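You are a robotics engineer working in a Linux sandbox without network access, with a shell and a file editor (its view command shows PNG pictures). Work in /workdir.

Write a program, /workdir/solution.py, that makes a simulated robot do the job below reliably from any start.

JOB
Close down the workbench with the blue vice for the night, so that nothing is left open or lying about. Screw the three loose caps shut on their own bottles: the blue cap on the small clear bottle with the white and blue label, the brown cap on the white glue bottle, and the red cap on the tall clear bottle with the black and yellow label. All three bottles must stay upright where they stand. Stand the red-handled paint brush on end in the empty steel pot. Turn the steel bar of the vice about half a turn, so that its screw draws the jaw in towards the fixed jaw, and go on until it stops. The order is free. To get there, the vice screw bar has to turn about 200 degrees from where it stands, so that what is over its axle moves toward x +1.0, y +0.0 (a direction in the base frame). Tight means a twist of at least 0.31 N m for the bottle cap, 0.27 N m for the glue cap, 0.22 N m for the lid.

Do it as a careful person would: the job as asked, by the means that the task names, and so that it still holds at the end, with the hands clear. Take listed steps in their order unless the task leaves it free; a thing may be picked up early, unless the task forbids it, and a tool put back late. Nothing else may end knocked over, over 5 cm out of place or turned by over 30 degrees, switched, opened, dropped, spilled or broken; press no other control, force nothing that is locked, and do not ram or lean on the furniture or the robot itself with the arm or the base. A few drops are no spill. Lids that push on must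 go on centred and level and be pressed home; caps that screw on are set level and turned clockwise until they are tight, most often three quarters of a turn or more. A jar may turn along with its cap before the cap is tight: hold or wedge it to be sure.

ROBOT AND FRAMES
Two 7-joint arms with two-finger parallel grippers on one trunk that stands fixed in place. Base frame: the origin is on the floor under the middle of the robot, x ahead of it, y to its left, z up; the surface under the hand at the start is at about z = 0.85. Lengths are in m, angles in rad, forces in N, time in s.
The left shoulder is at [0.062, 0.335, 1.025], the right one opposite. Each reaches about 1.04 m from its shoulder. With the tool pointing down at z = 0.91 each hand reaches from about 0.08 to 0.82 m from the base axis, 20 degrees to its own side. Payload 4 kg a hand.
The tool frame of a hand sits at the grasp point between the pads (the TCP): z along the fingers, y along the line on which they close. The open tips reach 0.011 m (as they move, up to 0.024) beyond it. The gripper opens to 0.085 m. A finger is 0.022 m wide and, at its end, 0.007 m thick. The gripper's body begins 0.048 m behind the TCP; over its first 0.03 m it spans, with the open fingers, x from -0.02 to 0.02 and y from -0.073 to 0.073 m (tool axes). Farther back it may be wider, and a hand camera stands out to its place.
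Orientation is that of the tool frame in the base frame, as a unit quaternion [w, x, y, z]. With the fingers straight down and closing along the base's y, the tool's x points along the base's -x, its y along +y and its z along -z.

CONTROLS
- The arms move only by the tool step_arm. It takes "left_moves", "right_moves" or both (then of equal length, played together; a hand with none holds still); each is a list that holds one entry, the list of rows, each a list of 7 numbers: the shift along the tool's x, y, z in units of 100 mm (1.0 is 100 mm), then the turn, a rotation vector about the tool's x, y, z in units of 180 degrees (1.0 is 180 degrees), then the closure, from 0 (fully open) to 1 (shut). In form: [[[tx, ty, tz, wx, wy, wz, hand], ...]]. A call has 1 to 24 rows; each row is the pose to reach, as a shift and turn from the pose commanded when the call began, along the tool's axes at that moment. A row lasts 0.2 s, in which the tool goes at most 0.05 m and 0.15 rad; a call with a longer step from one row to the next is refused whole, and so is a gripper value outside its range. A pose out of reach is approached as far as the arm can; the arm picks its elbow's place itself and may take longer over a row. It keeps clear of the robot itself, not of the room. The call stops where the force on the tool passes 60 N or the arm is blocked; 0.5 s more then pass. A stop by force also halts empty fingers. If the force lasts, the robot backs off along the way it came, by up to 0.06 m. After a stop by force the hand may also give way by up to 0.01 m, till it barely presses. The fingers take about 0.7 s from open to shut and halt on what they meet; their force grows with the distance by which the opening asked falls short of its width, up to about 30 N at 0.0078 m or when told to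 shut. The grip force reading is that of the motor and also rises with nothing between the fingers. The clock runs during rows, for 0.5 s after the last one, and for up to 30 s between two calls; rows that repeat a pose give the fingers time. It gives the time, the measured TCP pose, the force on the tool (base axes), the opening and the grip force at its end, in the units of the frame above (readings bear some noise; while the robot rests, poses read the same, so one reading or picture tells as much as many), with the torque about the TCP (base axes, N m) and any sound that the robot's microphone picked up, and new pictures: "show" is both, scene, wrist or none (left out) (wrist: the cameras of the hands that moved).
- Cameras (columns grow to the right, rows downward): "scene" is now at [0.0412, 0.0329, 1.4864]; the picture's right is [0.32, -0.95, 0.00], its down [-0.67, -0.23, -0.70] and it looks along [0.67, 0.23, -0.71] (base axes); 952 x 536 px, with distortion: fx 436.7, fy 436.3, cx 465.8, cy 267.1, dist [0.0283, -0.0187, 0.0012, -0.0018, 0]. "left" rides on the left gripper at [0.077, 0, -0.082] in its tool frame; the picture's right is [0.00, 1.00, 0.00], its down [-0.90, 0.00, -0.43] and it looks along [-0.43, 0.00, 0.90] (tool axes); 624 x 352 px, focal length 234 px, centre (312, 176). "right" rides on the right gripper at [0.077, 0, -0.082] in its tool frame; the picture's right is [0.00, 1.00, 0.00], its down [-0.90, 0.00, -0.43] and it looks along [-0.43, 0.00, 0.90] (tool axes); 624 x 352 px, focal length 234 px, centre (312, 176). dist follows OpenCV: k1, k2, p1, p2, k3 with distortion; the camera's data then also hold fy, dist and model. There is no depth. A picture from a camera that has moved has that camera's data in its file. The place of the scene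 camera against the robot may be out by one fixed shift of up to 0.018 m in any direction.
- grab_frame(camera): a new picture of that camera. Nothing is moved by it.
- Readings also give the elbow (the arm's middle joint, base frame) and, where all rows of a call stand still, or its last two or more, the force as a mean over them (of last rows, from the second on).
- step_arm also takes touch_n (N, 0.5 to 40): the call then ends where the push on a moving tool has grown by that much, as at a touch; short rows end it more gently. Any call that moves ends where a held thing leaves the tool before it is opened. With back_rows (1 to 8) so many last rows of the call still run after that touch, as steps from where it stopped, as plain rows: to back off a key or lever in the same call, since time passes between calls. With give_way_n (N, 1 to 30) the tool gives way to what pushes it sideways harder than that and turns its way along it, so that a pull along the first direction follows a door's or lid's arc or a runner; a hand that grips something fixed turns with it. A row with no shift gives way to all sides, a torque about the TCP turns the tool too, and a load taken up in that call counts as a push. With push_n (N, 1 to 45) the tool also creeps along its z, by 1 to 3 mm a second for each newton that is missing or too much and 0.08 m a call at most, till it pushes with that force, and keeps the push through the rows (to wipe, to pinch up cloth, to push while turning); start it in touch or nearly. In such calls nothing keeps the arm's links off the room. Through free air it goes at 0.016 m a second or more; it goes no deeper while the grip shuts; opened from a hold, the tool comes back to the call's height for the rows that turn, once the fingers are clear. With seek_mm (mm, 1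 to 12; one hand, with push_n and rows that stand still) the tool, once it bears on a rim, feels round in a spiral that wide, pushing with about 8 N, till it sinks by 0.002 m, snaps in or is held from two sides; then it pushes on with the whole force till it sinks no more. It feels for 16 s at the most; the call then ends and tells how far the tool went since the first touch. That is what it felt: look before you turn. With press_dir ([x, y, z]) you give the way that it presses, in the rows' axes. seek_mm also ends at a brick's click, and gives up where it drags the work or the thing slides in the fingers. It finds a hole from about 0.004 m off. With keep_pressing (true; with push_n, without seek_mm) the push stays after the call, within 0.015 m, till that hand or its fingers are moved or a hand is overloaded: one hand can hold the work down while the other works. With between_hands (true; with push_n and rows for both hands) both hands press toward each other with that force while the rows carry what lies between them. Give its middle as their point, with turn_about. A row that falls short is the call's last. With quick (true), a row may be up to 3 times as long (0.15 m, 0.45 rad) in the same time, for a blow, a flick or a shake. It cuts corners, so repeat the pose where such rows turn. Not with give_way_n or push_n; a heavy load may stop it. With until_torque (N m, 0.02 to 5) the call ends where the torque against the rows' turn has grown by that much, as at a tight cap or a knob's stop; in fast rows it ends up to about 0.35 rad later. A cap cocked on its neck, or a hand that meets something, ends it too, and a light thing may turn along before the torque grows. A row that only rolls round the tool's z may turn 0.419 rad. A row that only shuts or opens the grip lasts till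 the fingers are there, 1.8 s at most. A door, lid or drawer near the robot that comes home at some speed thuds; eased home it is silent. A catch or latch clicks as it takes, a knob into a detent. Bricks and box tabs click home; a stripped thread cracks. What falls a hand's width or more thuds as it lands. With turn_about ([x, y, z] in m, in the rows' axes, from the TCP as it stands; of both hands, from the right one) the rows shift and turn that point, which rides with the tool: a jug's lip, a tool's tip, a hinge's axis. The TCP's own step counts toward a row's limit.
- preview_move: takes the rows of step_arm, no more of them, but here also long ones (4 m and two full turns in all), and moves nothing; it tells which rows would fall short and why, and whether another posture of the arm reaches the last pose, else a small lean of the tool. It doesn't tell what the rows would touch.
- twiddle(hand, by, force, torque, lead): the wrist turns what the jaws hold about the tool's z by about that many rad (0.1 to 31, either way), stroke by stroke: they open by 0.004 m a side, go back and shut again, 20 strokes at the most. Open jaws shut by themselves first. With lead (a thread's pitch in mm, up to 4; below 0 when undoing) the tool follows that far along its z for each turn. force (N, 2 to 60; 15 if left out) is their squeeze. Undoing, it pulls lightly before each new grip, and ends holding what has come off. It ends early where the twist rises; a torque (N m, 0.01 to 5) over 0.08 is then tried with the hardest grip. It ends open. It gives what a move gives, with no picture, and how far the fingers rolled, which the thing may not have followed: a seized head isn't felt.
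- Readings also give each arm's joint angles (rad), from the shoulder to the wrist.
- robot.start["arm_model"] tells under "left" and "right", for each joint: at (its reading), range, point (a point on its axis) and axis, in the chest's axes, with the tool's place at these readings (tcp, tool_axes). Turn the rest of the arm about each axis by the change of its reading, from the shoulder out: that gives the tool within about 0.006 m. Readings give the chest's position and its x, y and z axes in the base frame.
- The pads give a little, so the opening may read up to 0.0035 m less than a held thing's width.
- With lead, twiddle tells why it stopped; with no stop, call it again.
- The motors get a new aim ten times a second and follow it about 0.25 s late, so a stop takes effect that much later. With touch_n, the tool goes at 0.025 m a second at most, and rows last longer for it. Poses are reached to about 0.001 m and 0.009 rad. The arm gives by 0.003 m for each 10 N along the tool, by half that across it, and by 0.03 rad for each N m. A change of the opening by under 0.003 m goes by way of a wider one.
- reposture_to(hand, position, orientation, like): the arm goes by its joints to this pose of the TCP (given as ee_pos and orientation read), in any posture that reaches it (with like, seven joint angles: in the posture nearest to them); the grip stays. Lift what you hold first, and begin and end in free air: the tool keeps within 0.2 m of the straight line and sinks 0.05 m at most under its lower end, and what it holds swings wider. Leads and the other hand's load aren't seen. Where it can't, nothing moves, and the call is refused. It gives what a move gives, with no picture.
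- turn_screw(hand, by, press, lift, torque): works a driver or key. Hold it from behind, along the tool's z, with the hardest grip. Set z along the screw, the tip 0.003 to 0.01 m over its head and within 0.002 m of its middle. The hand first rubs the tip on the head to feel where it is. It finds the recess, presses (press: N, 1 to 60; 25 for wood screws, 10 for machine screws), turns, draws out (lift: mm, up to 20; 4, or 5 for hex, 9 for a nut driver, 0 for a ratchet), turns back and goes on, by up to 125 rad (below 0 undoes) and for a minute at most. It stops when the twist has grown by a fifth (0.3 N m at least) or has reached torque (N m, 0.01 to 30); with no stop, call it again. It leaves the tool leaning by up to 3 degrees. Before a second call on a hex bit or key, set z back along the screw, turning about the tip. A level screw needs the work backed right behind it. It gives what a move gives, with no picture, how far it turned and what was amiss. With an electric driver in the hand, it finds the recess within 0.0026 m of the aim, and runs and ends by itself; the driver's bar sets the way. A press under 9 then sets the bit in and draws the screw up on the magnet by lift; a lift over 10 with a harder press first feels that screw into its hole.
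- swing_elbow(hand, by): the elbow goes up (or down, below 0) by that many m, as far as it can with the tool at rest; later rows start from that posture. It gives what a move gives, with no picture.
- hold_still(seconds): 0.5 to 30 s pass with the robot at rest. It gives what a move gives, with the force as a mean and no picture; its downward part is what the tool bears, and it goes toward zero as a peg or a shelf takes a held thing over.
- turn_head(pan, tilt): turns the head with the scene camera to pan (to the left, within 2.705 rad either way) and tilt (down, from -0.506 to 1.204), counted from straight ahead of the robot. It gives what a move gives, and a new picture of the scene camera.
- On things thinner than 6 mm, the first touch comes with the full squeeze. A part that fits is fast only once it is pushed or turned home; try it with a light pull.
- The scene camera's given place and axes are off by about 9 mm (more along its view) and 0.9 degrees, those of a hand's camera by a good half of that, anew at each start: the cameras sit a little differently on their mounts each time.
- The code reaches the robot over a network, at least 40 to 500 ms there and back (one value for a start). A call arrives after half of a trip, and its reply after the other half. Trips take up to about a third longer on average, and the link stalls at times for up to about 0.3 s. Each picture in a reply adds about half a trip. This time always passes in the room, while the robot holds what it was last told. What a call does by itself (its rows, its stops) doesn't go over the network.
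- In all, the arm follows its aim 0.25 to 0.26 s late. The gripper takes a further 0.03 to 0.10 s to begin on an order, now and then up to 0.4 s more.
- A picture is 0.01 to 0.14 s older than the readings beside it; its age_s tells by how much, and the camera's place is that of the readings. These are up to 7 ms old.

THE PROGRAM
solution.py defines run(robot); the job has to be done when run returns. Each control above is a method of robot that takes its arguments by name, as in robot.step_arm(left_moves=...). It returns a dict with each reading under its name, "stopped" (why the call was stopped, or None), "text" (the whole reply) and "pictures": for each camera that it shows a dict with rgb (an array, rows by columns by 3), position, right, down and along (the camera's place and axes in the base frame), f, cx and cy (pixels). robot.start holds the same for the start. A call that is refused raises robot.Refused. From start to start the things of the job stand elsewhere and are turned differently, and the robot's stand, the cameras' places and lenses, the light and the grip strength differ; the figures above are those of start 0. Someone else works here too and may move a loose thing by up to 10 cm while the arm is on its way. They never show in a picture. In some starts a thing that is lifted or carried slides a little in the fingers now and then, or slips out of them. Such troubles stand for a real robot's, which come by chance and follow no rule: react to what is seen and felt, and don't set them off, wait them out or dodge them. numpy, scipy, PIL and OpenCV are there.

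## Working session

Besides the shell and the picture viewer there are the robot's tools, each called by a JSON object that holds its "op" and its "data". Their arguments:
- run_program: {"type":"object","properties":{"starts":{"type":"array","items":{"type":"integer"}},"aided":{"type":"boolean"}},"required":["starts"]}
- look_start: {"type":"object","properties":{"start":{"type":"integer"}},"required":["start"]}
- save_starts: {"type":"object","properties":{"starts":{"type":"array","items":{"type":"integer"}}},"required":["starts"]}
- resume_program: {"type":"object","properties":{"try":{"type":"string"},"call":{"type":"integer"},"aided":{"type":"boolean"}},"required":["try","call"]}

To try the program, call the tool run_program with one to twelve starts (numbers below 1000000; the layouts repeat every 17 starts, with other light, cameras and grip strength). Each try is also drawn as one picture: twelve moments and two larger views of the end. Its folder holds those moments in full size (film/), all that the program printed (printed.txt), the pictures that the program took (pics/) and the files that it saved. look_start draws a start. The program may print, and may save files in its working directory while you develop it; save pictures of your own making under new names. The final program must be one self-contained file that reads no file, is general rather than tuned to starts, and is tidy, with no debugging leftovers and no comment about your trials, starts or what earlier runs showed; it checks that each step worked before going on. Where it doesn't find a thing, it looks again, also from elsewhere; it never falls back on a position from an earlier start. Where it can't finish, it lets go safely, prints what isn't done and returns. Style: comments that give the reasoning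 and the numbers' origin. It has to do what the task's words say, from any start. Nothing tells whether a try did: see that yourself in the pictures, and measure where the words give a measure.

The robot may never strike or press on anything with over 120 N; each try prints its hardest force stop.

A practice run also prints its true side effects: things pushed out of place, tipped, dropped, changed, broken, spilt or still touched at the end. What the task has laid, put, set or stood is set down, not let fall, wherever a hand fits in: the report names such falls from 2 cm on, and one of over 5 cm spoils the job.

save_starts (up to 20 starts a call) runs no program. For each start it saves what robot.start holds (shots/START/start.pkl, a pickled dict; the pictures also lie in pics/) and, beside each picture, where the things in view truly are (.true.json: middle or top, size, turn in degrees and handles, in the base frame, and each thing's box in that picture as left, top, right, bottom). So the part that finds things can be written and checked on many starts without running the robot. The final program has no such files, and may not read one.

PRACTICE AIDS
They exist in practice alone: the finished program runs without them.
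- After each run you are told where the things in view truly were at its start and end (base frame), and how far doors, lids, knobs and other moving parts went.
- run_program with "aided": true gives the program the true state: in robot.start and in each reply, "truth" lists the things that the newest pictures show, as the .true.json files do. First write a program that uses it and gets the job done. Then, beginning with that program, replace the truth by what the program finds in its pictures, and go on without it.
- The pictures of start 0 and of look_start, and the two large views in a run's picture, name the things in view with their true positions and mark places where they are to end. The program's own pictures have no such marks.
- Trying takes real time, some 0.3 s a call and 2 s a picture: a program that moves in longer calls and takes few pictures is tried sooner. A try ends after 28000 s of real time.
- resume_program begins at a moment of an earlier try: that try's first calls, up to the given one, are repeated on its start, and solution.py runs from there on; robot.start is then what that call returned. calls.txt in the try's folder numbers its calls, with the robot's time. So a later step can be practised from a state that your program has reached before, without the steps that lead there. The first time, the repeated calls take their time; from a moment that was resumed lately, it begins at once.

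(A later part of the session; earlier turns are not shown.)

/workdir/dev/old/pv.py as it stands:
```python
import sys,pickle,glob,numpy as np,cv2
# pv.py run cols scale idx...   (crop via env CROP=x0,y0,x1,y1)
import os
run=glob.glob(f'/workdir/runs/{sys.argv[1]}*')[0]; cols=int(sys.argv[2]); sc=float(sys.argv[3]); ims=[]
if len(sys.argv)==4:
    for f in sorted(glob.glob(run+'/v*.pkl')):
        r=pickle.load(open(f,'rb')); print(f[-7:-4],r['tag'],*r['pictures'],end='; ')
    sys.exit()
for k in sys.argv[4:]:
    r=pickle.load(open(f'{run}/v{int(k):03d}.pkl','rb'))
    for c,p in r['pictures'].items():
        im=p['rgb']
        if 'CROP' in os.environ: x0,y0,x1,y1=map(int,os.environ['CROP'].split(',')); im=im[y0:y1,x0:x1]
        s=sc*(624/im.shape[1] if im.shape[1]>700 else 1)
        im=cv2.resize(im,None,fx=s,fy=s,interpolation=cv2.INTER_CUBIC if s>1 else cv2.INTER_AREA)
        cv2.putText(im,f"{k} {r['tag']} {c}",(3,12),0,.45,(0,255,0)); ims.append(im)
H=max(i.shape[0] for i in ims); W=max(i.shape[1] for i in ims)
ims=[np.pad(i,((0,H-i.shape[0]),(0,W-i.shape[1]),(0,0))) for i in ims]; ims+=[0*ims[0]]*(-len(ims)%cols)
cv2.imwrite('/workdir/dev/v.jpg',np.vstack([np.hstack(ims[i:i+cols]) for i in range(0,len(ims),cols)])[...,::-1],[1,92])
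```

```bash
cd /workdir/dev; cat jobs.py
```

```text
from functools import partial
from eyes import *

# ------------------------------------------------------------------ the work

PITCH = 0.004  # of the caps' threads
FREE_TURN = np.radians(215)  # a cap needs three quarters of a turn, and starts to bite some 30 degrees before
TWIST_MARGIN = 0.17  # over what counts as tight: six times the noise of the torque reading
EMPTY = 0.006  # fingers that are shut further hold nothing
MOVED = 0.008  # a plan's clearances still hold for a thing that is found this near
TRIES = 8


class Moved(Trouble):
    """A thing is somewhere else than planned; what the hands hold is still good."""


class Work:
    """The five jobs. Each begins from whatever an earlier attempt has left, and raises Trouble when it must stop."""

    def __init__(self, robot):
        self.room = Room()
        self.body = Body(robot, self.room)
        self.arms = self.body.arms
        self.eyes = Eyes(self.body)
        self.turned = {}  # bottle -> how far its cap has been turned since it was seated
        self.bar_turned = 0.0

    # Steps that the jobs share

    def holding(self, name):
        return next((arm for arm in self.arms if arm.holds == name), None)

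    def sight(self, arm, name):
        """Looks at a thing from close by: it may have been moved while the arm was on its way."""
        place, lie = self.room.at[name], self.room.lie.get(name, UPRIGHT)
        if not self.eyes.pinpoint(arm, name):
            raise Moved(f"the {name} is no longer where it was")
        change = self.room.at[name] - place
        turned = np.abs(wrap(change[2:])).sum() + np.linalg.norm((self.room.lie.get(name, lie) - lie)[:, 2])
        if np.linalg.norm(change[:2]) > MOVED or turned > 0.15:
            raise Moved(f"the {name} is not quite as it was seen before")

    def take(self, arm, name, width):
        """Shuts the fingers on a thing of about that width. The pads give by up to 3.5 mm."""
        opening = arm.opening
        arm.grip(0.0)
        if not -0.0055 < arm.width - width < 0.004:
            arm.grip(opening)
            raise Trouble(f"the fingers did not shut properly on the {name}")
        arm.holds, arm.release = name, opening

    def check_grip(self, arm):
        if arm.width < EMPTY:
            raise Trouble(f"the {arm.holds} has slipped out of the fingers")

    def carry_to(self, arm, goal):
        self.check_grip(arm)
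        arm.travel(goal)
        self.check_grip(arm)

    def lower(self, arm, p, rot, force=4):
        """Goes straight down to 3 mm over p, then on until it bears; tells how high over p that was."""
        if not arm.go((p + 0.012 * Z, rot), (p + 0.003 * Z, rot), touch_n=force):
            arm.trim(p + 0.003 * Z, rot)
            arm.go((p - 0.006 * Z, rot), step=0.002, touch_n=force)
        self.check_grip(arm)
        return arm.p[2] - p[2]

    def stand_clear(self):
        """Lets go of what stands by itself and backs out, the upper hand first. A loose load is kept."""
        for arm in sorted(self.arms, key=lambda arm: -arm.p[2]):
            if arm.holds and (not len(arm.load) or arm.width < EMPTY):
                arm.let_go()
            arm.back_out()
        for arm in sorted(self.arms, key=lambda arm: -arm.p[2]):
            if not arm.holds:
                arm.park()

    def empty_hands(self):
        self.stand_clear()
        for arm in self.arms:
            if arm.holds == "brush":
                self.lay_brush(arm)
            elif arm.holds:
                self.lay_cap(arm)

    # Caps

    def fetch_cap(self, arm, name, pick):
        cap = CAPS[name]
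        arm.grip(2 * cap.radius + CAP_PLAY)
        arm.travel(pick.end)
        for share in (0.35, 0.0):
            self.sight(arm, name)
            rim, axes = self.room.cap_frame(name)
            rot = axes @ attitude(pick.yaw, pick.lean, pick.roll)
            p = cap_pose(cap, rim, rot, pick.lean, axes[:, 2])
            arm.retreat = [backed(p, rot)]
            arm.approach(backed(p, rot, share), within=0.0005 + 0.004 * share)
        self.take(arm, name, 2 * cap.radius)
        del self.room.at[name]
        middle = (rim + cap.height / 2 * axes[:, 2] - arm.p) @ arm.rot
        arm.load, arm.style = [(*middle, cap.radius + 0.003)], (pick.lean, pick.roll)
        arm.retreat.insert(0, (p + 0.008 * Z, rot))
        arm.back_out()
        self.check_grip(arm)

    def lay_cap(self, arm, plan=None):
        """Sets the held cap down on a free spot, from which it can be picked up again, as the plan has it if there is one.

        A cap that is held from its open end can only be laid on its side.
        """
        name, (lean, roll) = arm.holds, arm.style
        lies = [UPRIGHT] if lean < np.pi / 2 else about(Z, np.arange(8) * np.pi / 4) @ ON_SIDE
        for spot, lie in product(free_spots(self.room, name)[:25], lies):
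            room = self.room.changed(name, spot, lie)
            lays = pick_options(arm, room, name, [lean], arm.other.balls)
            lays = lays[(lays.roll == roll) & (lays.gap > 0.01)]
            if len(lays):
                picks = pick_options(plan.turner if plan else arm, room, name, [plan.turn.lean] if plan else CAP_LEANS)
                if ((picks.gap > 0.01) & (picks.roll == (plan.turn.roll if plan else picks.roll))).any():
                    break
        else:
            raise Trouble(f"there is no free spot for the {name}")
        lay = lays[merit(lays, arm.q).argmax()]
        self.carry_to(arm, lay.end)
        arm.retreat = [backed(lay.p, lay.rot)]
        if self.lower(arm, lay.p, lay.rot) > 0.014:  # no cap can have slid that far and still be held
            raise Trouble(f"the {name} met something above the bench")
        arm.let_go()
        self.eyes.enter(name, spot, lie)
        self.stand_clear()

    def move_cap(self, name, plan=None):
        """Picks a cap up in the easiest way and lays it on a free spot, a quarter turn nearer to upright if it is not.

        The hand does that turn by picking with about 45 degrees of lean, and laying with as much the other way.
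        """
        best = max(np.arccos(self.room.lie[name][2, 2]) - np.pi / 4, 0.0)
        leans, found = np.append(CAP_LEANS, np.pi - CAP_LEANS[2:]), []
        for arm in self.arms:
            picks = pick_options(arm, self.room, name, leans, arm.other.balls)
            found += [(worth, arm, picks[k]) for k, worth in enumerate(merit(picks, arm.q) - np.abs(picks.lean - best))]
        if not found:
            raise Trouble(f"the {name} cannot be reached")
        _, arm, pick = max(found, key=lambda entry: entry[0])
        self.fetch_cap(arm, name, pick)
        self.lay_cap(arm, plan)

    def ready_cap(self, name):
        """Plans the two grips on a bottle and, unless its cap sits on it already, gets that in hand."""
        cap = BOTTLES[name].cap
        turner = self.holding(cap)
        if turner:
            plan = plan_bottle(self.arms, self.room, name, turner=turner, grip=turner.style)
            if plan:
                return plan
            self.lay_cap(turner)
        loose = name not in self.turned
        while loose and self.room.lie[cap][2, 2] < 0.5:
            self.move_cap(cap)
        plan = plan_bottle(self.arms, self.room, name, fetch=loose)
        if plan is None and loose:
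            # The cap lies too near something for the lean that its bottle calls for: move it first.
            plan = plan_bottle(self.arms, self.room, name)
            if plan:
                self.move_cap(cap, plan)
                plan = plan_bottle(self.arms, self.room, name, fetch=True)
        if plan is None:
            raise Trouble(f"no pair of grips reaches the {name} and its cap")
        if loose:
            picks = pick_options(plan.turner, self.room, cap, [plan.turn.lean], plan.holder.balls)
            picks = picks[picks.roll == plan.turn.roll]
            if not len(picks):
                raise Trouble(f"the {cap} cannot be reached")
            worth = merit(picks, plan.turner.q) - 0.08 * travel(picks.end, plan.turn.end)
            self.fetch_cap(plan.turner, cap, picks[worth.argmax()])
        return plan

    def hold_bottle(self, arm, name, hold):
        """The bench's friction takes a third of the twist at most, so the other hand holds the bottle."""
        bottle = BOTTLES[name]
        arm.grip(FULL_OPEN)
        arm.travel(hold.end)
        self.sight(arm, name)
        p = hold_pose(bottle, self.room.at[name], hold.rot, hold.height, hold.inset)
        arm.retreat = [(p - (bottle.radius + 0.05) * hold.rot[:, 2], hold.rot)]
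        arm.approach((p - (bottle.radius + 0.012) * hold.rot[:, 2], hold.rot), within=0.001)
        arm.approach((p, hold.rot))
        self.take(arm, name, 2 * bottle.radius)

    def seat_cap(self, arm, name, rot):
        """Lowers the held cap over the neck; gives the place of its rim's middle there."""
        bottle = BOTTLES[name]
        sink, top = CAPS[bottle.cap].sink, np.append(self.room.at[name], BENCH_Z + bottle.top)
        self.check_grip(arm)
        rim = self.eyes.held_cap(arm)
        if rim is None:
            raise Trouble(f"the {bottle.cap} is not properly in the fingers")
        p = top - rot @ rim
        arm.retreat = [(p + 0.005 * Z, rot), backed(p + 0.005 * Z, rot)]
        arm.go((p + 0.012 * Z, rot), touch_n=6)
        arm.approach((p + 0.002 * Z, rot), within=0.0003)
        arm.go((p - (sink + 0.005) * Z, rot), step=0.002, touch_n=5)
        if p[2] - arm.p[2] < sink - 0.003:
            # The neck has about 1 mm of play; a cap that rests on its rim is felt into place.
            arm.rest(4, push_n=8, seek_mm=4, press_dir=(-Z @ arm.rot).tolist())
            arm.shift(0.0005 * max(arm.force[2] - 2, 0) * Z)  # both arms give 0.3 mm a newton: ease off
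        depth = p[2] - arm.p[2]
        if depth < sink - 0.003 or arm.width < 0.02:
            raise Trouble(f"the {bottle.cap} did not go over the neck")
        # The thread holds the cap from now on.
        arm.load, self.turned[name] = (), 0.0
        return arm.p + arm.rot @ rim

    def screw_cap(self, plan, name, centre):
        """Clockwise strokes about the upright through centre, until the twist is well over what is asked."""
        arm, bottle, start = plan.turner, BOTTLES[name], plan.turn
        cap = CAPS[bottle.cap]
        seat = centre[2] + PITCH * self.turned[name] / (2 * np.pi)
        done, firm = 0.0, 0.0

        def arc(angle, lead=0.0):
            count = int(abs(angle) / ROW_TURN) + 1
            return [(centre + about(Z, a) @ (arm.p - centre) + lead * a / (2 * np.pi) * Z, about(Z, a) @ arm.rot)
                    for a in angle * np.arange(1, count + 1) / count]

        while self.turned[name] < 3 * np.pi:
            rim = np.append(centre[:2], seat - PITCH * self.turned[name] / (2 * np.pi))
            p = cap_pose(cap, rim, start.rot, start.lean)
            over = p + (cap.sink + 0.005) * Z
            if not arm.holds:
                arm.retreat = [(over, start.rot), backed(over, start.rot)]
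                arm.trim(p, start.rot, within=0.0008)
                self.take(arm, bottle.cap, 2 * cap.radius)
                done = 0.0
            # Small steps once the cap bites: its twist grows by 0.02 N m a degree, and a stop comes late.
            twist = arm.twist(centre)
            quick = FREE_TURN - self.turned[name] if twist < 0.12 else 0.0
            angle = min(max(quick, np.radians(3.5 if twist > bottle.tight else 6)), plan.stroke - done)
            before = arm.rot
            arm.play(arc(-angle, PITCH), **({"until_torque": 0.3} if angle > 0.2 else {}))
            gained = -rotvec(arm.rot @ before.T)[2]
            done += max(gained, 0.02)
            self.turned[name] += gained
            over = arm.p + (cap.sink + 0.005) * Z
            arm.retreat = [(over, arm.rot), backed(over, arm.rot)]
            twist = arm.twist(centre)
            # Weak fingers slide on the cap before the margin is reached, at a twist that stays as it is.
            firm = firm + angle if twist > bottle.tight + 0.06 else 0.0
            if twist > bottle.tight + TWIST_MARGIN or firm > 0.45:
                if self.turned[name] < np.pi:
                    raise Trouble(f"the {bottle.cap} jams after {np.degrees(self.turned[name]):.0f} degrees")
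                return
            if done > plan.stroke - 0.03:
                arm.let_go()
                arm.play(arc(rotvec(start.rot @ arm.rot.T)[2]))
        raise Trouble(f"the {bottle.cap} does not get tight")

    def close_bottle(self, name):
        bottle = BOTTLES[name]
        cap = CAPS[bottle.cap]
        self.eyes.require(name)
        if not self.holding(bottle.cap):
            # After a mishap the cap may be on the neck or off it, whatever was meant.
            if not self.eyes.knows(bottle.cap) and self.eyes.capped(name):
                self.turned.setdefault(name, 0.0)
                self.room.at.pop(bottle.cap, None)
            else:
                self.eyes.require(bottle.cap)
                self.turned.pop(name, None)
        plan = self.ready_cap(name)
        turner = plan.turner
        if turner.holds:
            self.carry_to(turner, plan.turn.end)
        else:
            turner.grip(2 * cap.radius + CAP_PLAY)
            turner.travel(plan.turn.end)
        self.sight(turner, name)
        self.hold_bottle(plan.holder, name, plan.hold)
        # The grip may have drawn the bottle aside a little. That shows best from above, if the cap is not in the way.
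        self.eyes.confirm(name, self.eyes.look(turner.side), span=0.004)
        if turner.holds:
            centre = self.seat_cap(turner, name, plan.turn.rot)
        else:
            sunk = cap.sink + PITCH * min(self.turned[name] / (2 * np.pi), 0.75)
            centre = np.append(self.room.at[name], BENCH_Z + bottle.top - sunk)
            p = cap_pose(cap, centre, plan.turn.rot, plan.turn.lean)
            turner.retreat = [(p + 0.02 * Z, plan.turn.rot), backed(p + 0.02 * Z, plan.turn.rot)]
            turner.approach(turner.retreat[0], (p, plan.turn.rot))
        self.screw_cap(plan, name, centre)
        for arm in (turner, plan.holder):
            arm.let_go()
            arm.back_out()
        if not self.eyes.capped(name):
            raise Trouble(f"the {bottle.cap} does not sit right on the {name}")

    # The vice

    def push_bar(self, arm, rot, first):
        """Pushes the bar's end that stands at angle first on its way; tells whether the screw stopped it."""
        begin = min(first + 0.25, BAR_SWEEP[0] + 0.1)
        arm.go(bar_pose(self.room, rot, begin, 0.13 - bar_track(begin)[1]))
        arm.retreat = [(arm.p, arm.rot)]
        arm.approach(bar_pose(self.room, rot, begin), within=0.001)
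        # 14 N at 55 mm is 0.8 N m: far more than the screw's friction, and a gentle end at its stop.
        way = [bar_pose(self.room, rot, angle) for angle in np.arange(begin - 0.15, BAR_SWEEP[1] - 0.1, -0.15)]
        arm.retreat = []
        stopped = arm.play(way, touch_n=14)
        arm.shift(0.02 * Z + 0.004 * self.room.frame("vice")[1][:, 0])
        arm.go(bar_pose(self.room, rot, np.pi / 2, 0.07))
        return bool(stopped)

    def close_vice(self):
        self.eyes.require("vice")
        for arm, option in plan_vice(self.arms, self.room)[:5]:
            if Way(arm.chain, self.room, arm.q, option.q, hand_balls(0.0), arm.other.balls).find() is not None:
                break
        else:
            raise Trouble("the vice's bar cannot be reached")
        arm.travel(option.q)
        angle = self.eyes.bar_angle(arm)
        arm.grip(0.0)
        for _ in range(4):
            # The two ends look alike: take the one that is in the sweep, well before its end.
            first = (angle - BAR_SWEEP[1] - 0.2) % np.pi + BAR_SWEEP[1] + 0.2
            stopped = self.push_bar(arm, option.rot, first)
            angle = self.eyes.bar_angle(arm)
            gain = (first - angle + 0.15) % np.pi - 0.15
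            if not stopped and gain < first - BAR_SWEEP[1] - 2.8:
                gain += np.pi  # a whole sweep is a little more than half a turn
            self.bar_turned += gain
            # The stop is due after about 200 degrees. One that comes sooner must hold against a second push.
            if stopped and self.bar_turned > np.radians(150 if gain < 0.1 else 190):
                return
        raise Trouble(f"the bar has turned {np.degrees(self.bar_turned):.0f} degrees without coming to its stop")

    # The brush

    def fetch_brush(self, arm, pick):
        arm.grip(brush_opening(pick.grip, pick.skew))
        arm.travel(pick.end)
        for share in (0.4, 0.0):
            self.sight(arm, "brush")
            p, rot = brush_pose(self.room.at["brush"], pick.grip, pick.skew, pick.lean, pick.roll)
            arm.retreat = [backed(p, rot, 1.2)]
            arm.approach(backed(p, rot, share), within=0.0007 + 0.004 * share)
        self.take(arm, "brush", BRUSH_GRIPS[pick.grip, 1])
        del self.room.at["brush"]
        arm.style = (pick.grip, pick.lean, pick.roll)
        arm.load = brush_load(*brush_in_hand(*arm.style))
        arm.retreat.insert(0, (p + 0.015 * Z, rot))
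        arm.back_out()

    def brush_as_held(self, arm):
        self.check_grip(arm)
        seen = self.eyes.held_brush(arm)
        if seen is None:
            raise Trouble("the brush is not properly in the fingers")
        arm.load = brush_load(*seen)
        return seen

    def lay_brush(self, arm):
        """Lays the held brush on a free spot, turned so that it can be taken to the pot from there."""
        grip, lean, roll = arm.style
        for spot, yaw in product(free_spots(self.room, "brush")[:8], self.room.at["vice"][2] + np.arange(8) * np.pi / 4):
            room = self.room.changed("brush", [*spot, yaw])
            origin, axes = room.frame("brush")
            lying = brush_load(origin + axes @ (BRUSH_HALF, 0, 0.006), axes[:, 0])
            if room.gap(lying, ignore=("brush", "bench")) < 0.015 or not room.over_bench(lying[:, :3], 0.03).all():
                continue
            lays = brush_options(arm, room, grip, 0.0, [lean])
            lays = lays[(lays.roll == roll) & (lays.gap > 0.01)]
            onward = plan_brush(self.arms, room) if len(lays) else None
            if onward and onward.direct and onward.pick.skew == 0:
                break
        else:
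            raise Trouble("there is no free spot for the brush")
        lay = lays[merit(lays, arm.q).argmax()]
        self.carry_to(arm, lay.end)
        arm.retreat = [backed(lay.p, lay.rot, 1.2)]
        # A brush that hangs in the fingers touches early; the bench then turns it flat again.
        self.lower(arm, lay.p, lay.rot, force=12)
        arm.let_go()
        self.eyes.enter("brush", room.at["brush"])
        self.stand_clear()

    def stand_brush(self):
        self.eyes.require("pot")
        arm = self.holding("brush")
        if arm is None and not self.eyes.knows("brush") and self.eyes.potted():
            self.room.brush_in_pot = True
            return
        for _ in range(2):
            if arm is None:
                self.eyes.require("brush")
                plan = plan_brush(self.arms, self.room)
                if plan is None:
                    raise Trouble("the brush cannot be reached")
                arm = plan.arm
                self.fetch_brush(arm, plan.pick)
            stands = pot_options(arm, self.room, *self.brush_as_held(arm), arm.other.balls)
            if len(stands):
                break
            self.lay_brush(arm)
            arm = None
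        else:
            raise Trouble("no grip on the brush reaches the pot")
        self.carry_to(arm, stands.end[0])
        self.sight(arm, "pot")
        tip, along = self.brush_as_held(arm)
        rot = turn(np.cross(stands.rot[0] @ along, -Z)) @ stands.rot[0]
        p = np.append(self.room.at["pot"], BENCH_Z + 0.003) - rot @ tip
        arm.retreat = [(p + (POT_HEIGHT + 0.035) * Z, rot)]
        arm.go(arm.retreat[0])
        arm.approach((p + (POT_HEIGHT + 0.008) * Z, rot), within=0.001)
        if self.lower(arm, p, rot, force=3) > 0.015:
            raise Trouble("the brush met the pot's rim")
        arm.let_go()
        arm.retreat = [(arm.p - 0.04 * rot[:, 2], rot), (arm.p - 0.07 * rot[:, 2] + 0.03 * Z, rot)]
        self.room.brush_in_pot = True
        arm.back_out()
        if not self.eyes.potted():
            self.room.brush_in_pot = False
            raise Trouble("the brush does not stand in the pot")

    def attempt(self, label, job):
        """Tries a job until it is done; tells whether it is."""
        keep = False
        for _ in range(TRIES):
            try:
                self.stand_clear() if keep else self.empty_hands()
                self.eyes.glance()
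                job()
                print(f"Done: {label}.")
                return True
            except Trouble as trouble:
                print(f"While {label}: {trouble}.")
                keep = isinstance(trouble, Moved)
                if isinstance(trouble, Missing):
                    break
        return False


def run(robot):
    work = Work(robot)
    # The brush comes after the caps: standing in its pot it would be in the arms' way.
    jobs = {f"closing the {name}": partial(work.close_bottle, name) for name in reversed(BOTTLES)}
    jobs.update({"standing the brush in the pot": work.stand_brush, "closing the vice": work.close_vice})
    try:
        work.eyes.survey()
        for _ in range(2):  # what fails gets a second round, when the others are out of its way
            jobs = {label: job for label, job in jobs.items() if not work.attempt(label, job)}
    except Trouble as trouble:
        print(f"Cannot begin: {trouble}.")
    for _ in range(3):
        with suppress(Trouble):
            work.empty_hands()
            break
    print("Not done: " + ", ".join(jobs) + "." if jobs else "All five jobs are done.")
```

```bash
cd /workdir/dev; cat dbg.py build.py pv.py; wc ../runs/013_start19/log.txt ../runs/013_start22/log.txt
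```

```text
import time as _time, pickle as _pickle
np.set_printoptions(precision=4,suppress=True,linewidth=170)
TNAMES={'alcohol bottle':'small bottle','round glue bottle':'glue bottle','sugar soap bottle':'tall bottle','brush pot':'pot','glue cap':'brown cap','bottle cap':'blue cap','lid':'red cap','wood stain tin':'tin','spray can':'spray can','paint brush':'brush','vice screw bar':'vice'}
_log=open('log.txt','w'); _T={}; _N=[0]; _tag=['start']
def _p(*a,**k): print(*a,**k,file=_log,flush=True)
_print=print
def print(*a,**k):
    _print(*a,**k)
    if 'file' not in k: _print(*a,file=_log,flush=True)
def desc(b):
    if b is None: return 'NONE'
    dg=lambda a:int(round(np.degrees(wrap(a))))
    return f"sc {b.score:.1f} turn {b.turner.side} yaw {dg(b.turn.yaw)} lean {dg(b.turn.lean)} roll {dg(b.turn.roll)} stroke {dg(b.stroke)} gap {b.gap*1000:.0f} | hold yaw {dg(b.hold.yaw)} lean {dg(b.hold.lean)} roll {dg(b.hold.roll)} h {b.hold.height} in {b.hold.inset} gap {b.hold.gap*1000:.0f}"
def _trace(cls,names,tag=False):
    for n in names:
        def mk(f,n):
            def g(self,*a,**k):
                t=_time.time(); words=[x for x in a if isinstance(x,str)]
                if tag: _tag.append(' '.join([n]+words))
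                try: r=f(self,*a,**k)
                except Trouble as e:
                    _p(f'  !{n}: {e}'); raise
                finally:
                    if tag: _tag.pop()
                b=self.body; arm=next((x for x in (self,*a) if isinstance(x,Arm)),None)
                _p(f"  {n} {words} t={b.reply['time_s']} real={_time.time()-t:.0f} v{_N[0]-1}",*( (arm.side,arm.p,'w',arm.width) if arm else ()),desc(r) if n=='ready_cap' else len(r) if isinstance(r,list) else r)
                return r
            return g
        setattr(cls,n,mk(getattr(cls,n),n))
_trace(Work,['lower','fetch_cap','lay_cap','ready_cap','hold_bottle','seat_cap','screw_cap','push_bar','fetch_brush','lay_brush'])
_trace(Eyes,['survey','tour','look_at','glance','pinpoint','held_cap','held_brush','capped','potted','bar_angle'],True)
_note=Body.note
def _n(self,reply):
    r=_note(self,reply)
    if reply.get('stopped'): _p('    stop:',reply['time_s'],reply['stopped'][:110],[(a.force) for a in self.arms])
    extra=[l for l in reply['text'].split('\n') if not l.startswith(('left_','right_','chest','head','time','right joints','left joints','stopped'))]
    if extra and any(extra): _p('    text:',reply['time_s'],' | '.join(extra)[:260])
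    return r
Body.note=_n
_tw=Arm.twist
_last=[None]
def _t(self,c):
    r=_tw(self,c)
    if _last[0]!=self.body.reply['time_s']: _p(f'[{r:.2f}]',end='')
    _last[0]=self.body.reply['time_s']; return r
Arm.twist=_t
_views=Eyes.views
def _place(n,t):
    if n=='vice': return np.array([*t['centre'][:2],np.arctan2(t['axis'][0],-t['axis'][1])])
    return np.array([*t['centre'][:2],np.radians(t['yaw'])]) if n=='brush' else np.array(t['centre'][:2])
def _v(self,reply,held=None):
    for t in reply.get('truth') or []:
        n=TNAMES.get(t['name'])
        if n is None or (n=='red cap' and t['size'][0]>.05): continue
        if n in _T and n in self.room.at and n!='vice' and np.linalg.norm(_place(n,t)[:2]-_place(n,_T[n])[:2])>.004 and np.linalg.norm(_place(n,t)[:2]-self.room.at[n][:2])>.004:
            _p('   MOVED',n,_place(n,_T[n]),_place(n,t),'t',self.body.reply['time_s'],[a.p for a in self.body.arms])
        _T[n]=t
    rec=dict(tag=_tag[-1],pictures=reply['pictures'],truth=reply.get('truth'),reply={k:v for k,v in self.body.reply.items() if k not in('pictures','truth')},holds=[a.holds for a in self.body.arms],
             at=dict(self.room.at),lie=dict(self.room.lie),cams={k:(c.mount,c.wood) for k,c in self.cameras.items()},styles=[a.style for a in self.body.arms],loads=[a.load for a in self.body.arms])
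    _pickle.dump(rec,open(f'v{_N[0]:03d}.pkl','wb')); _N[0]+=1
    return _views(self,reply,held)
Eyes.views=_v
_search=search; _S=[]
def search(match,*a,**k):
    r=_search(match,*a,**k); _S.append(f'{r[1]:.2f}'); return r
def _fit(n):
    f=getattr(Eyes,n)
    def g(self,name,views,*a,**k):
        _S.clear(); r=f(self,name,views,*a,**k)
        err=(wrap(self.room.at[name]-_place(name,_T[name]))*1000).round(1) if name in _T and name in self.room.at else ''
        if n=='hunt' or _tag[-1]!='glance' or not r or (len(err) and np.abs(err[:2]).max()>2.5): _p(f'      {n} {name} {len(views)}v s={"/".join(_S)} {r} err {err}',*(['lie',self.room.lie[name][:,2],'true tilt',_T.get(name,{}).get('tilt')] if name in CAPS and (self.room.lie[name][2,2]<.5 or _T.get(name,{}).get('tilt',0)>20) else []))
        return r
    setattr(Eyes,n,g)
_fit('confirm'); _fit('hunt')
_cal=calibrate
def calibrate(views,room):
    r=_cal(views,room); _p('  calibrate',r,[(c.mount*1000).round(1) for c in dict.fromkeys(v.camera for v in views)]); return r
_ih=Eyes.in_hand
def _i(self,arm,cams,origin,axes,*a):
    _S.clear(); r=_ih(self,arm,cams,origin,axes,*a); t=_T.get(arm.holds); out=''
    if r and t:
        c=(np.array(t['centre'])-arm.p)@arm.rot
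        if arm.holds=='brush': d=unit(c-(np.array(t['handles'][0])-arm.p)@arm.rot); out=((r[0]+r[1]@(BRUSH_HALF,0,.006)-(c+BRUSH_HALF*d))@r[1]*1000).round(1)
        else: out=((r[0]+r[1][:,2]*CAPS[arm.holds].height/2-c)*1000).round(1),t['tilt']
    _p('      in_hand',_S,r and ((r[0]-origin)*1000).round(1),'err',out); return r
Eyes.in_hand=_i
_ms=Match.score
def _m(self,*a):
    r=_ms(self,*a)
    if _tag[-1].startswith(('capped','bar_angle')): _p(f'      score {r.max():.2f}')
    return r
Match.score=_m
_po=Eyes.potted
def _pt(self):
    _S.clear(); r=_po(self); _p('      potted',_S); return r
Eyes.potted=_pt
import sys,re
mods=sys.argv[1:]
OWN={'kin','room','plan','arm','fake','cam','eyes','jobs','head','find','calib','dbg'}
imports=[];body=[];doc=''
for m in mods:
    src=open(f'/workdir/dev/{m}.py').read()
    if m=='head': doc=src; continue
    out=[]
    for l in src.split('\n'):
        if re.match(r'(import|from) ',l):
            if l.split()[1] not in OWN and l not in imports: imports.append(l)
        else: out.append(l)
    body.append('\n'.join(out).strip('\n'))
std=[l for l in imports if l.split()[1].split('.')[0] not in('numpy','scipy','cv2')]
third=[l for l in imports if l not in std]
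key=lambda l:(l.startswith('from'),l)
open('/workdir/solution.py','w').write(doc+'\n'.join(sorted(std,key=key))+'\n\n'+'\n'.join(sorted(third,key=key))+'\n\n'+'\n\n\n'.join(body)+'\n')
import py_compile; py_compile.compile('/workdir/solution.py',doraise=True,cfile='/tmp/x.pyc')
import sys,pickle,glob,numpy as np,cv2
# pv.py run cols scale idx...   (crop via env CROP=x0,y0,x1,y1)
import os
run=sorted(glob.glob(f"/workdir/runs/{sys.argv[1]}*"))[0]; cols=int(sys.argv[2]); sc=float(sys.argv[3]); ims=[]
if len(sys.argv)==4:
    for f in sorted(glob.glob(run+'/v*.pkl')):
        r=pickle.load(open(f,'rb')); print(f[-7:-4],r['tag'],*r['pictures'],end='; ')
    sys.exit()
for k in sys.argv[4:]:
    r=pickle.load(open(f'{run}/v{int(k):03d}.pkl','rb'))
    for c,p in r['pictures'].items():
        im=p['rgb']
        if 'CROP' in os.environ: x0,y0,x1,y1=map(int,os.environ['CROP'].split(',')); im=im[y0:y1,x0:x1]
        s=sc*(624/im.shape[1] if im.shape[1]>700 else 1)
        im=cv2.resize(im,None,fx=s,fy=s,interpolation=cv2.INTER_CUBIC if s>1 else cv2.INTER_AREA)
        cv2.putText(im,f"{k} {r['tag']} {c}",(3,12),0,.45,(0,255,0)); ims.append(im)
H=max(i.shape[0] for i in ims); W=max(i.shape[1] for i in ims)
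ims=[np.pad(i,((0,H-i.shape[0]),(0,W-i.shape[1]),(0,0))) for i in ims]; ims+=[0*ims[0]]*(-len(ims)%cols)
cv2.imwrite('/workdir/dev/v.jpg',np.vstack([np.hstack(ims[i:i+cols]) for i in range(0,len(ims),cols)])[...,::-1],[1,92])
  493  6784 41130 ../runs/013_start19/log.txt
  231  2799 17395 ../runs/013_start22/log.txt
  724  9583 58525 total
```

```bash
cd /workdir/runs; cut -c1-200 013_start22/log.txt
```

```text
  look_at [] t=19.7 real=11 v2 right [ 0.4883 -0.0612  1.262 ] w 0.0853 1
  look_at [] t=22.6 real=3 v3 right [ 0.82   -0.0014  1.1882] w 0.0853 1
  look_at [] t=26.5 real=4 v4 right [0.6083 0.1207 1.1889] w 0.0853 1
  look_at [] t=32.1 real=3 v5 left [0.4927 0.2886 1.2621] w 0.085 1
  look_at [] t=35.5 real=4 v6 left [0.8008 0.2554 1.1891] w 0.085 1
  look_at [] t=40.0 real=5 v7 left [0.5765 0.158  1.1887] w 0.085 1
  tour [] t=44.5 real=47 v10 9
  calibrate (1644, np.float64(0.0002467091947788158)) [array([ -3.2,  -0.8, -10. ,  -3.7,  -0.1,  -7.6]), array([-0.1,  4.5,  0.1, -3.4,  3.9,  8.2]), array([ -5.2,   5.5,  15.5,  11.8, -16.2, -11.7])
      hunt spray can 11v s=0.63 True err [-1.1 -3.2]
      hunt tin 11v s=0.42 True err [ 0.5 -1.3]
      hunt tall bottle 11v s=0.25 True err [-0.9 -1.7]
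      hunt small bottle 11v s=0.37 True err [ 0.3 -0.7]
      hunt glue bottle 11v s=0.35 True err [ 0. -1.]
      hunt pot 11v s=0.62 True err [ 0.2 -1.6]
      hunt brush 11v s=0.51 True err [-2.  -0.3 -7.9]
      hunt red cap 11v s=0.64/0.53 True err [ 0.1 -0.8]
      hunt blue cap 11v s=0.67/0.59 True err [ 0.4 -0.6]
      hunt brown cap 11v s=0.66/0.48 True err [-0.7 -1.1]
  survey [] t=44.5 real=76 v10 None
      confirm spray can 3v s=0.62 True err [-1.8 -2.9]
      confirm tin 3v s=0.35 True err [-0.  -2.6]
  glance [] t=44.5 real=18 v13 None
      confirm brown cap 1v s=0.79 True err [-1.2 -0.3]
  pinpoint ['brown cap'] t=82.0 real=1 v14 left [0.5709 0.2462 0.9605] w 0.0485 True
      confirm brown cap 1v s=0.80 True err [-1.4  0.2]
  pinpoint ['brown cap'] t=85.4 real=2 v15 left [0.5645 0.2542 0.9063] w 0.0485 True
  fetch_cap ['brown cap'] t=94.7 real=26 v15 left [0.5685 0.2488 0.9608] w 0.0297 None
  ready_cap ['glue bottle'] t=94.7 real=33 v15 sc 8.7 turn left yaw -98 lean 15 roll -180 stroke 80 gap 17 | hold yaw 44 lean 76 roll 0 h 0.066 in 0.016 gap 30
      confirm glue bottle 1v s=0.37 True err [ 0.  -1.5]
  pinpoint ['glue bottle'] t=102.0 real=1 v16 left [0.5566 0.3695 1.0941] w 0.0297 True
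      confirm glue bottle 1v s=0.44 True err [ 0.  -0.2]
  pinpoint ['glue bottle'] t=112.3 real=1 v17 right [0.4978 0.2958 0.9355] w 0.0853 True
  hold_bottle ['glue bottle'] t=121.4 real=30 v17 right [0.5517 0.3473 0.9166] w 0.0506 None
      confirm glue bottle 1v s=0.34 True err [ 0.5 -1.5]
      in_hand ['0.40'] [0. 0. 0.] err (array([-0.9, -0.3, -0.6]), 0)
  held_cap [] t=121.4 real=1 v19 left [0.5572 0.3691 1.0936] w 0.0297 [0.0035 0.     0.0278]
    stop: 134.0 stopped in row 9 (left hand): the force on the tool changed by as much as was asked; the commanded pose now li [array([-0.2, -0.2,  0.6]), array([ 0.6, -1.1, -0.7])]
  seat_cap ['glue bottle'] t=134.0 real=21 v19 left [0.5559 0.3531 0.9969] w 0.0297 [0.5553 0.3493 0.9692]
[-0.01][-0.01][0.02][-0.01][-0.01][-0.02][0.05][-0.01][-0.02][0.03][-0.01][0.09][0.18][0.31][0.37][0.51]  screw_cap ['glue bottle'] t=169.8 real=61 v19 None
      score 0.67
  capped ['glue bottle'] t=175.1 real=4 v22 True
Done: closing the glue bottle.
      confirm tin 3v s=0.38 True err [-1.3 -3.3]
  glance [] t=188.7 real=4 v25 None
      confirm blue cap 1v s=0.78 True err [-0.1 -1.6]
  pinpoint ['blue cap'] t=199.2 real=1 v26 left [0.6435 0.2443 0.9608] w 0.0482 True
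      confirm blue cap 1v s=0.78 True err [-0.1 -1.1]
  pinpoint ['blue cap'] t=202.7 real=2 v27 left [0.6458 0.2536 0.9067] w 0.0482 True
  fetch_cap ['blue cap'] t=210.6 real=23 v27 left [0.6428 0.243  0.9613] w 0.0294 None
  ready_cap ['small bottle'] t=210.6 real=25 v27 sc 7.0 turn left yaw 68 lean 15 roll 0 stroke 100 gap 5 | hold yaw 69 lean 65 roll -180 h 0.078 in 0.016 gap 13
      confirm small bottle 1v s=0.44 True err [-0.7 -1. ]
  pinpoint ['small bottle'] t=213.4 real=2 v28 left [0.6961 0.3988 1.1134] w 0.0294 True
      confirm small bottle 1v s=0.36 True err [-0.7 -1.7]
  pinpoint ['small bottle'] t=220.6 real=1 v29 right [0.6764 0.3464 0.963 ] w 0.0852 True
  hold_bottle ['small bottle'] t=233.3 real=31 v29 right [0.6997 0.4125 0.9299] w 0.0566 None
      confirm small bottle 1v s=0.45 True err [ 0.3 -0.7]
      in_hand ['0.59'] [0. 0. 0.] err (array([-1.3, -0. , -0.2]), 1)
  held_cap [] t=233.3 real=1 v31 left [0.696  0.3983 1.1136] w 0.0294 [-0.0035  0.      0.0278]
    stop: 245.0 stopped in row 5 (left hand): the force on the tool changed by as much as was asked; the commanded pose now li [array([-0.2,  0.1,  0.6]), array([ 0.6, -0.8,  0.1])]
    text: 263.2 the left tool went since the first touch: [-0.0033, 0.0006, 0.0003]
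  seat_cap ['small bottle'] t=264.2 real=61 v31 left [0.6958 0.4141 1.0168] w 0.0294 [0.6977 0.4177 0.9891]
[-0.04][0.08][-0.02][0.04][-0.01][0.03][-0.00][0.03][0.05][0.02][0.11][0.22][0.37][0.45][0.49]  screw_cap ['small bottle'] t=300.7 real=74 v31 None
      score 0.65
  capped ['small bottle'] t=308.4 real=4 v34 True
Done: closing the small bottle.
      confirm spray can 3v s=0.62 True err [-1.3 -2.7]
      confirm small bottle 3v s=0.20 False err [-0.7 -1.7]
      hunt small bottle 3v s=0.20 False err [-0.7 -1.7]
      confirm small bottle 3v s=0.20 True err [4.6 0.8]
      confirm tin 3v s=0.39 True err [ 0.7 -2.8]
  glance [] t=318.7 real=4 v37 None
      confirm red cap 1v s=0.75 True err [-0.2 -1. ]
  pinpoint ['red cap'] t=330.5 real=1 v38 left [0.7142 0.2259 0.9495] w 0.0533 True
      confirm red cap 1v s=0.78 True err [ 0.3 -1.5]
  pinpoint ['red cap'] t=333.8 real=1 v39 left [0.728  0.2458 0.9028] w 0.0533 True
  fetch_cap ['red cap'] t=343.0 real=23 v39 left [0.713  0.2254 0.9493] w 0.0338 None
  ready_cap ['tall bottle'] t=343.0 real=26 v39 sc 8.6 turn left yaw 29 lean 38 roll 0 stroke 60 gap 35 | hold yaw 49 lean 87 roll -180 h 0.142 in 0.016 gap 21
      confirm tall bottle 1v s=0.05 False err [-0.6 -2. ]
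      confirm tall bottle 3v s=0.17 True err [-1.1 -2.2]
  pinpoint ['tall bottle'] t=348.0 real=4 v42 left [0.8123 0.2901 1.1977] w 0.0338 True
  !hold_bottle: the right arm cannot swing there: it found no way there; nothing moved
While closing the tall bottle: the right arm cannot swing there: it found no way there; nothing moved.
    stop: 383.2 stopped in row 4 (left hand): the force on the tool changed by as much as was asked; the commanded pose now li [array([-0.2,  0.2,  1.1]), array([-0.2,  0.2,  0.9])]
  lower [] t=383.2 real=17 v42 left [0.4254 0.2089 0.8755] w 0.0338 -0.0015808287024556833
  lay_cap [] t=394.7 real=55 v42 left [0.3871 0.2787 1.3934] w 0.0532 None
      confirm red cap 3v s=0.73 True err [-393.3  -90.3]
      confirm spray can 3v s=0.61 True err [-1.3 -2.7]
      confirm small bottle 3v s=0.20 False err [4.6 0.8]
      hunt small bottle 3v s=0.20 False err [4.6 0.8]
      confirm small bottle 3v s=0.20 True err [4.1 0.5]
      confirm tin 3v s=0.40 True err [-1.  -3.6]
  glance [] t=394.7 real=5 v45 None
      confirm red cap 1v s=0.73 True err [-0.8 -0.3]
  pinpoint ['red cap'] t=408.9 real=1 v46 left [0.4066 0.2447 0.9497] w 0.0532 True
      confirm red cap 1v s=0.79 True err [-1.3 -0.1]
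  pinpoint ['red cap'] t=412.3 real=1 v47 left [0.4169 0.2244 0.9021] w 0.0532 True
  fetch_cap ['red cap'] t=421.8 real=25 v47 left [0.4052 0.2468 0.9489] w 0.0341 None
  ready_cap ['tall bottle'] t=421.8 real=27 v47 sc 8.4 turn left yaw 29 lean 38 roll 0 stroke 60 gap 36 | hold yaw 29 lean 87 roll -180 h 0.142 in 0.016 gap 21
While closing the tall bottle: the left arm cannot swing there: it found no way there; nothing moved.
    stop: 442.5 stopped in row 4 (left hand): the force on the tool changed by as much as was asked; the commanded pose now li [array([ 0.3,  0.4, -0.2]), array([-0.1, -0.5,  0.1])]
  lower [] t=442.5 real=14 v47 left [0.4256 0.2077 0.8769] w 0.0341 -0.00018082870245561544
  lay_cap [] t=453.7 real=31 v47 left [0.3866 0.279  1.3937] w 0.0533 None
      confirm red cap 3v s=0.73 True err [ 2.7 -6.6]
      confirm spray can 3v s=0.61 True err [-1.3 -2.7]
      confirm small bottle 3v s=0.20 False err [4.1 0.5]
      hunt small bottle 3v s=0.20 False err [4.1 0.5]
      confirm small bottle 3v s=0.20 True err [4.1 0.5]
      confirm tin 3v s=0.41 True err [-0.5 -3.3]
  glance [] t=453.7 real=4 v50 None
      confirm red cap 1v s=0.73 True err [-1.3 -0.8]
  pinpoint ['red cap'] t=468.6 real=1 v51 left [0.3997 0.2328 0.9491] w 0.0533 True
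      confirm red cap 1v s=0.79 True err [-1.1 -0.6]
  pinpoint ['red cap'] t=471.9 real=1 v52 left [0.415  0.215  0.9032] w 0.0533 True
  fetch_cap ['red cap'] t=478.7 real=21 v52 left [0.3991 0.2321 0.9495] w 0.0346 None
  ready_cap ['tall bottle'] t=478.7 real=24 v52 sc 8.4 turn left yaw 29 lean 38 roll 0 stroke 60 gap 36 | hold yaw 29 lean 87 roll -180 h 0.142 in 0.016 gap 21
While closing the tall bottle: the left arm cannot swing there: it found no way there; nothing moved.
    stop: 491.2 stopped in row 4 (left hand): the force on the tool changed by as much as was asked; the commanded pose now li [array([-0.2,  0.4,  1.3]), array([-0.6, -0.2,  0.2])]
  lower [] t=491.2 real=9 v52 left [0.4254 0.2077 0.8768] w 0.0346 -0.00028082870245560443
  lay_cap [] t=502.6 real=21 v52 left [0.3874 0.279  1.3931] w 0.0536 None
      confirm spray can 3v s=0.61 True err [-1.6 -2.7]
      confirm small bottle 3v s=0.19 False err [4.1 0.5]
      hunt small bottle 3v s=0.19 False err [4.1 0.5]
      confirm small bottle 3v s=0.19 True err [4.6 0.8]
      confirm tin 3v s=0.39 True err [-0.3 -3.3]
  glance [] t=502.6 real=4 v55 None
      confirm red cap 1v s=0.72 True err [-1.1 -0.1]
  pinpoint ['red cap'] t=516.9 real=1 v56 left [0.3991 0.2343 0.9497] w 0.0536 True
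      confirm red cap 1v s=0.79 True err [-1.6 -0.1]
  pinpoint ['red cap'] t=520.3 real=1 v57 left [0.4122 0.2165 0.9026] w 0.0536 True
  fetch_cap ['red cap'] t=530.3 real=23 v57 left [0.3985 0.2346 0.9495] w 0.0344 None
  ready_cap ['tall bottle'] t=530.3 real=25 v57 sc 8.4 turn left yaw 29 lean 38 roll 0 stroke 60 gap 36 | hold yaw 29 lean 87 roll -180 h 0.142 in 0.016 gap 21
While closing the tall bottle: the left arm cannot swing there: it found no way there; nothing moved.
    stop: 547.6 stopped in row 4 (left hand): the force on the tool changed by as much as was asked; the commanded pose now li [array([ 0.3, -0.1,  0.5]), array([0.6, 0.3, 0.5])]
  lower [] t=547.6 real=13 v57 left [0.4279 0.2084 0.8771] w 0.0344 1.917129754436253e-05
  lay_cap [] t=559.6 real=30 v57 left [0.3871 0.2791 1.3939] w 0.053 None
      confirm spray can 3v s=0.61 True err [-1.8 -2.9]
      confirm small bottle 3v s=0.20 False err [4.6 0.8]
      hunt small bottle 3v s=0.20 False err [4.6 0.8]
      confirm small bottle 3v s=0.20 True err [4.6 0.3]
      confirm tin 3v s=0.40 True err [-0.3 -3.3]
  glance [] t=559.6 real=4 v60 None
      confirm red cap 1v s=0.72 True err [-1.6  0.2]
  pinpoint ['red cap'] t=573.9 real=1 v61 left [0.3993 0.233  0.9495] w 0.053 True
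      confirm red cap 1v s=0.79 True err [-1.3 -0.1]
  pinpoint ['red cap'] t=577.4 real=1 v62 left [0.4142 0.2158 0.9033] w 0.053 True
  fetch_cap ['red cap'] t=586.5 real=25 v62 left [0.4012 0.2331 0.9494] w 0.0346 None
  ready_cap ['tall bottle'] t=586.5 real=27 v62 sc 8.4 turn left yaw 29 lean 38 roll 0 stroke 60 gap 36 | hold yaw 29 lean 87 roll -180 h 0.142 in 0.016 gap 21
While closing the tall bottle: the left arm cannot swing there: it found no way there; nothing moved.
    stop: 602.0 stopped in row 4 (left hand): the force on the tool changed by as much as was asked; the commanded pose now li [array([ 0. , -0.5, -0.3]), array([0.1, 0.1, 0.4])]
  lower [] t=602.0 real=15 v62 left [0.4243 0.2076 0.8776] w 0.0346 0.0005191712975444185
  lay_cap [] t=612.6 real=29 v62 left [0.3868 0.2791 1.3938] w 0.0536 None
      confirm small bottle 3v s=0.20 True err [3.8 0.8]
      confirm tin 3v s=0.39 True err [-0.3 -2.8]
  glance [] t=612.6 real=4 v65 None
      confirm red cap 1v s=0.72 True err [-1.8 -0.3]
  pinpoint ['red cap'] t=626.2 real=1 v66 left [0.3986 0.233  0.9491] w 0.0536 True
      confirm red cap 1v s=0.79 True err [-1.3 -0.3]
  pinpoint ['red cap'] t=629.5 real=1 v67 left [0.4123 0.2152 0.9024] w 0.0536 True
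  fetch_cap ['red cap'] t=636.9 real=23 v67 left [0.4001 0.2341 0.9482] w 0.034 None
  ready_cap ['tall bottle'] t=636.9 real=25 v67 sc 8.4 turn left yaw 29 lean 38 roll 0 stroke 60 gap 36 | hold yaw 29 lean 87 roll -180 h 0.142 in 0.016 gap 21
While closing the tall bottle: the left arm cannot swing there: it found no way there; nothing moved.
    stop: 649.4 stopped in row 4 (left hand): the force on the tool changed by as much as was asked; the commanded pose now li [array([-0.5,  0.1,  0.7]), array([ 0.1, -0.3,  0.4])]
  lower [] t=649.4 real=11 v67 left [0.4257 0.2067 0.877 ] w 0.034 -8.082870245562646e-05
  lay_cap [] t=661.0 real=26 v67 left [0.3871 0.2787 1.3932] w 0.0532 None
      confirm spray can 3v s=0.62 True err [-1.6 -2.7]
      confirm small bottle 3v s=0.20 False err [3.8 0.8]
      hunt small bottle 3v s=0.20 False err [3.8 0.8]
      confirm small bottle 3v s=0.20 True err [3.8 0.5]
      confirm tin 3v s=0.41 True err [-1.  -3.6]
  glance [] t=661.0 real=4 v70 None
      confirm red cap 1v s=0.73 True err [-0.8  0.2]
  pinpoint ['red cap'] t=678.4 real=1 v71 left [0.4001 0.2329 0.9496] w 0.0532 True
      confirm red cap 1v s=0.78 True err [-1.1 -0.1]
  pinpoint ['red cap'] t=681.7 real=1 v72 left [0.4142 0.2148 0.9021] w 0.0532 True
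  fetch_cap ['red cap'] t=688.2 real=24 v72 left [0.4002 0.2329 0.9494] w 0.0341 None
  ready_cap ['tall bottle'] t=688.2 real=26 v72 sc 8.4 turn left yaw 29 lean 38 roll 0 stroke 60 gap 36 | hold yaw 29 lean 87 roll -180 h 0.142 in 0.016 gap 21
      confirm tall bottle 1v s=0.03 False err [-1.1 -2. ]
      confirm tall bottle 3v s=0.17 True err [-0.4 -1.5]
  pinpoint ['tall bottle'] t=701.0 real=5 v75 left [0.8116 0.2896 1.1984] w 0.0341 True
      confirm tall bottle 1v s=0.16 True err [0.6 1. ]
  pinpoint ['tall bottle'] t=712.3 real=1 v76 right [0.7763 0.27   0.9957] w 0.0848 True
  hold_bottle ['tall bottle'] t=726.0 real=32 v76 right [0.8548 0.3159 0.9913] w 0.075 None
      confirm tall bottle 1v s=0.04 False err [0.6 0. ]
      in_hand ['0.72'] [-3.3  0.  -1.2] err (array([-3.5,  0.2,  3.4]), 3)
  held_cap [] t=726.0 real=1 v78 left [0.8118 0.2898 1.1973] w 0.0341 [-0.013   0.      0.0255]
  seat_cap ['tall bottle'] t=739.0 real=21 v78 left [0.8488 0.3122 1.1006] w 0.0341 [0.8537 0.3149 1.0725]
[0.03][-0.04][0.03][0.08][0.02][0.02][-0.03][-0.01][0.01][0.01][0.02][0.03][0.03][0.01][0.05][-0.01][-0.01][0.02][0.04][0.02][-0.03][0.07][0.15][0.00][0.28][0.33][0.39][0.40]  screw_cap ['tall bottle'
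      score 0.50
  capped ['tall bottle'] t=808.8 real=4 v81 True
Done: closing the tall bottle.
      confirm tall bottle 3v s=0.15 False err [-0.4  0. ]
      hunt tall bottle 3v s=0.15 False err [-0.4  0. ]
      confirm tin 3v s=0.40 True err [-0.3 -2.8]
      confirm small bottle 3v s=0.20 False err [3.8 0.5]
      hunt small bottle 3v s=0.20 False err [3.8 0.5]
      confirm small bottle 3v s=0.20 True err [4.6 0.8]
  glance [] t=822.6 real=4 v84 None
      confirm brush 1v s=0.50 True err [-0.7  0.4 -3.8]
  pinpoint ['brush'] t=834.6 real=1 v85 right [0.5368 0.1124 0.9788] w 0.0405 True
      confirm brush 1v s=0.46 True err [-0.5  0.4 -9.2]
  pinpoint ['brush'] t=838.5 real=1 v86 right [0.5374 0.112  0.9097] w 0.0405 True
  fetch_brush [] t=848.0 real=24 v86 right [0.5371 0.1143 0.9785] w 0.0185 None
      in_hand ['0.43'] [0. 0. 0.] err [-1.   0.8 -1.4]
  held_brush [] t=848.0 real=5 v89 right [0.5371 0.1143 0.9785] w 0.0185 (array([-0.105 , -0.    ,  0.0204]), array([-1., -0.,  0.]))
      confirm pot 1v s=0.00 False err [-0.  -1.1]
      confirm pot 3v s=0.57 True err [ 1.  -1.3]
  pinpoint ['pot'] t=856.1 real=4 v92 right [ 0.7221 -0.0073  1.0726] w 0.0179 True
      in_hand ['0.33'] [ 2.3 -0.4  1.4] err [-0.7 -1.2  3.9]
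  held_brush [] t=856.1 real=4 v95 right [ 0.7221 -0.0073  1.0726] w 0.0179 (array([-0.1029, -0.0017,  0.0245]), array([-0.9992, -0.016 ,  0.036 ]))
    stop: 871.5 stopped in row 4 (right hand): the force on the tool changed by as much as was asked; the commanded pose now l [array([1. , 0.1, 0.1]), array([ 0.2, -0.3,  2.3])]
  lower [] t=871.5 real=7 v95 right [ 0.7231 -0.0084  0.9598] w 0.0179 0.003105531602576428
  potted [] t=874.5 real=3 v98 True
      potted ['0.57']
Done: standing the brush in the pot.
      confirm spray can 3v s=0.61 True err [-1.1 -2.7]
      confirm small bottle 3v s=0.20 False err [4.6 0.8]
      hunt small bottle 3v s=0.20 False err [4.6 0.8]
      confirm small bottle 3v s=0.20 True err [4.8 0.8]
      confirm tin 3v s=0.40 True err [-0.3 -2.8]
  glance [] t=883.2 real=3 v101 None
      score 0.73
  bar_angle [] t=890.2 real=1 v102 right [ 0.352  -0.113   1.0327] w 0.0395 0.3507963267948966
  push_bar [] t=907.2 real=14 v102 right [ 0.4167 -0.1128  1.0471] w 0.0 False
      score 0.59
  bar_angle [] t=907.2 real=1 v103 right [ 0.4167 -0.1128  1.0471] w 0.0 2.2707963267948967
    stop: 924.1 stopped in row 19 (right hand): the force on the tool changed by as much as was asked; the commanded pose now  [array([ 0. ,  0.1, -0.4]), array([-1.6, -1.6,  0.8])]
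  push_bar [] t=927.0 real=22 v103 right [ 0.4182 -0.1127  1.0481] w 0.0 True
      score 0.64
  bar_angle [] t=927.0 real=1 v104 right [ 0.4182 -0.1127  1.0481] w 0.0 0.010796326794896505
Done: closing the vice.
All five jobs are done.
```

```bash
cd /workdir/runs; ls 013_start22 | grep -v '^v' ; awk '{print}' 013_start22/calls.txt | sed -n '1,5p'; grep -n -i "refus" 013_start22/calls.txt | head -30; wc -l 013_start22/calls.txt
```

```text
calls.txt
film
film.png
log.txt
pics
printed.txt
solution.py
1 1.8 s turn_head
2 10.0 s reposture_to
3 19.7 s reposture_to
4 19.9 s grab_frame
5 22.6 s reposture_to
470 013_start22/calls.txt
```

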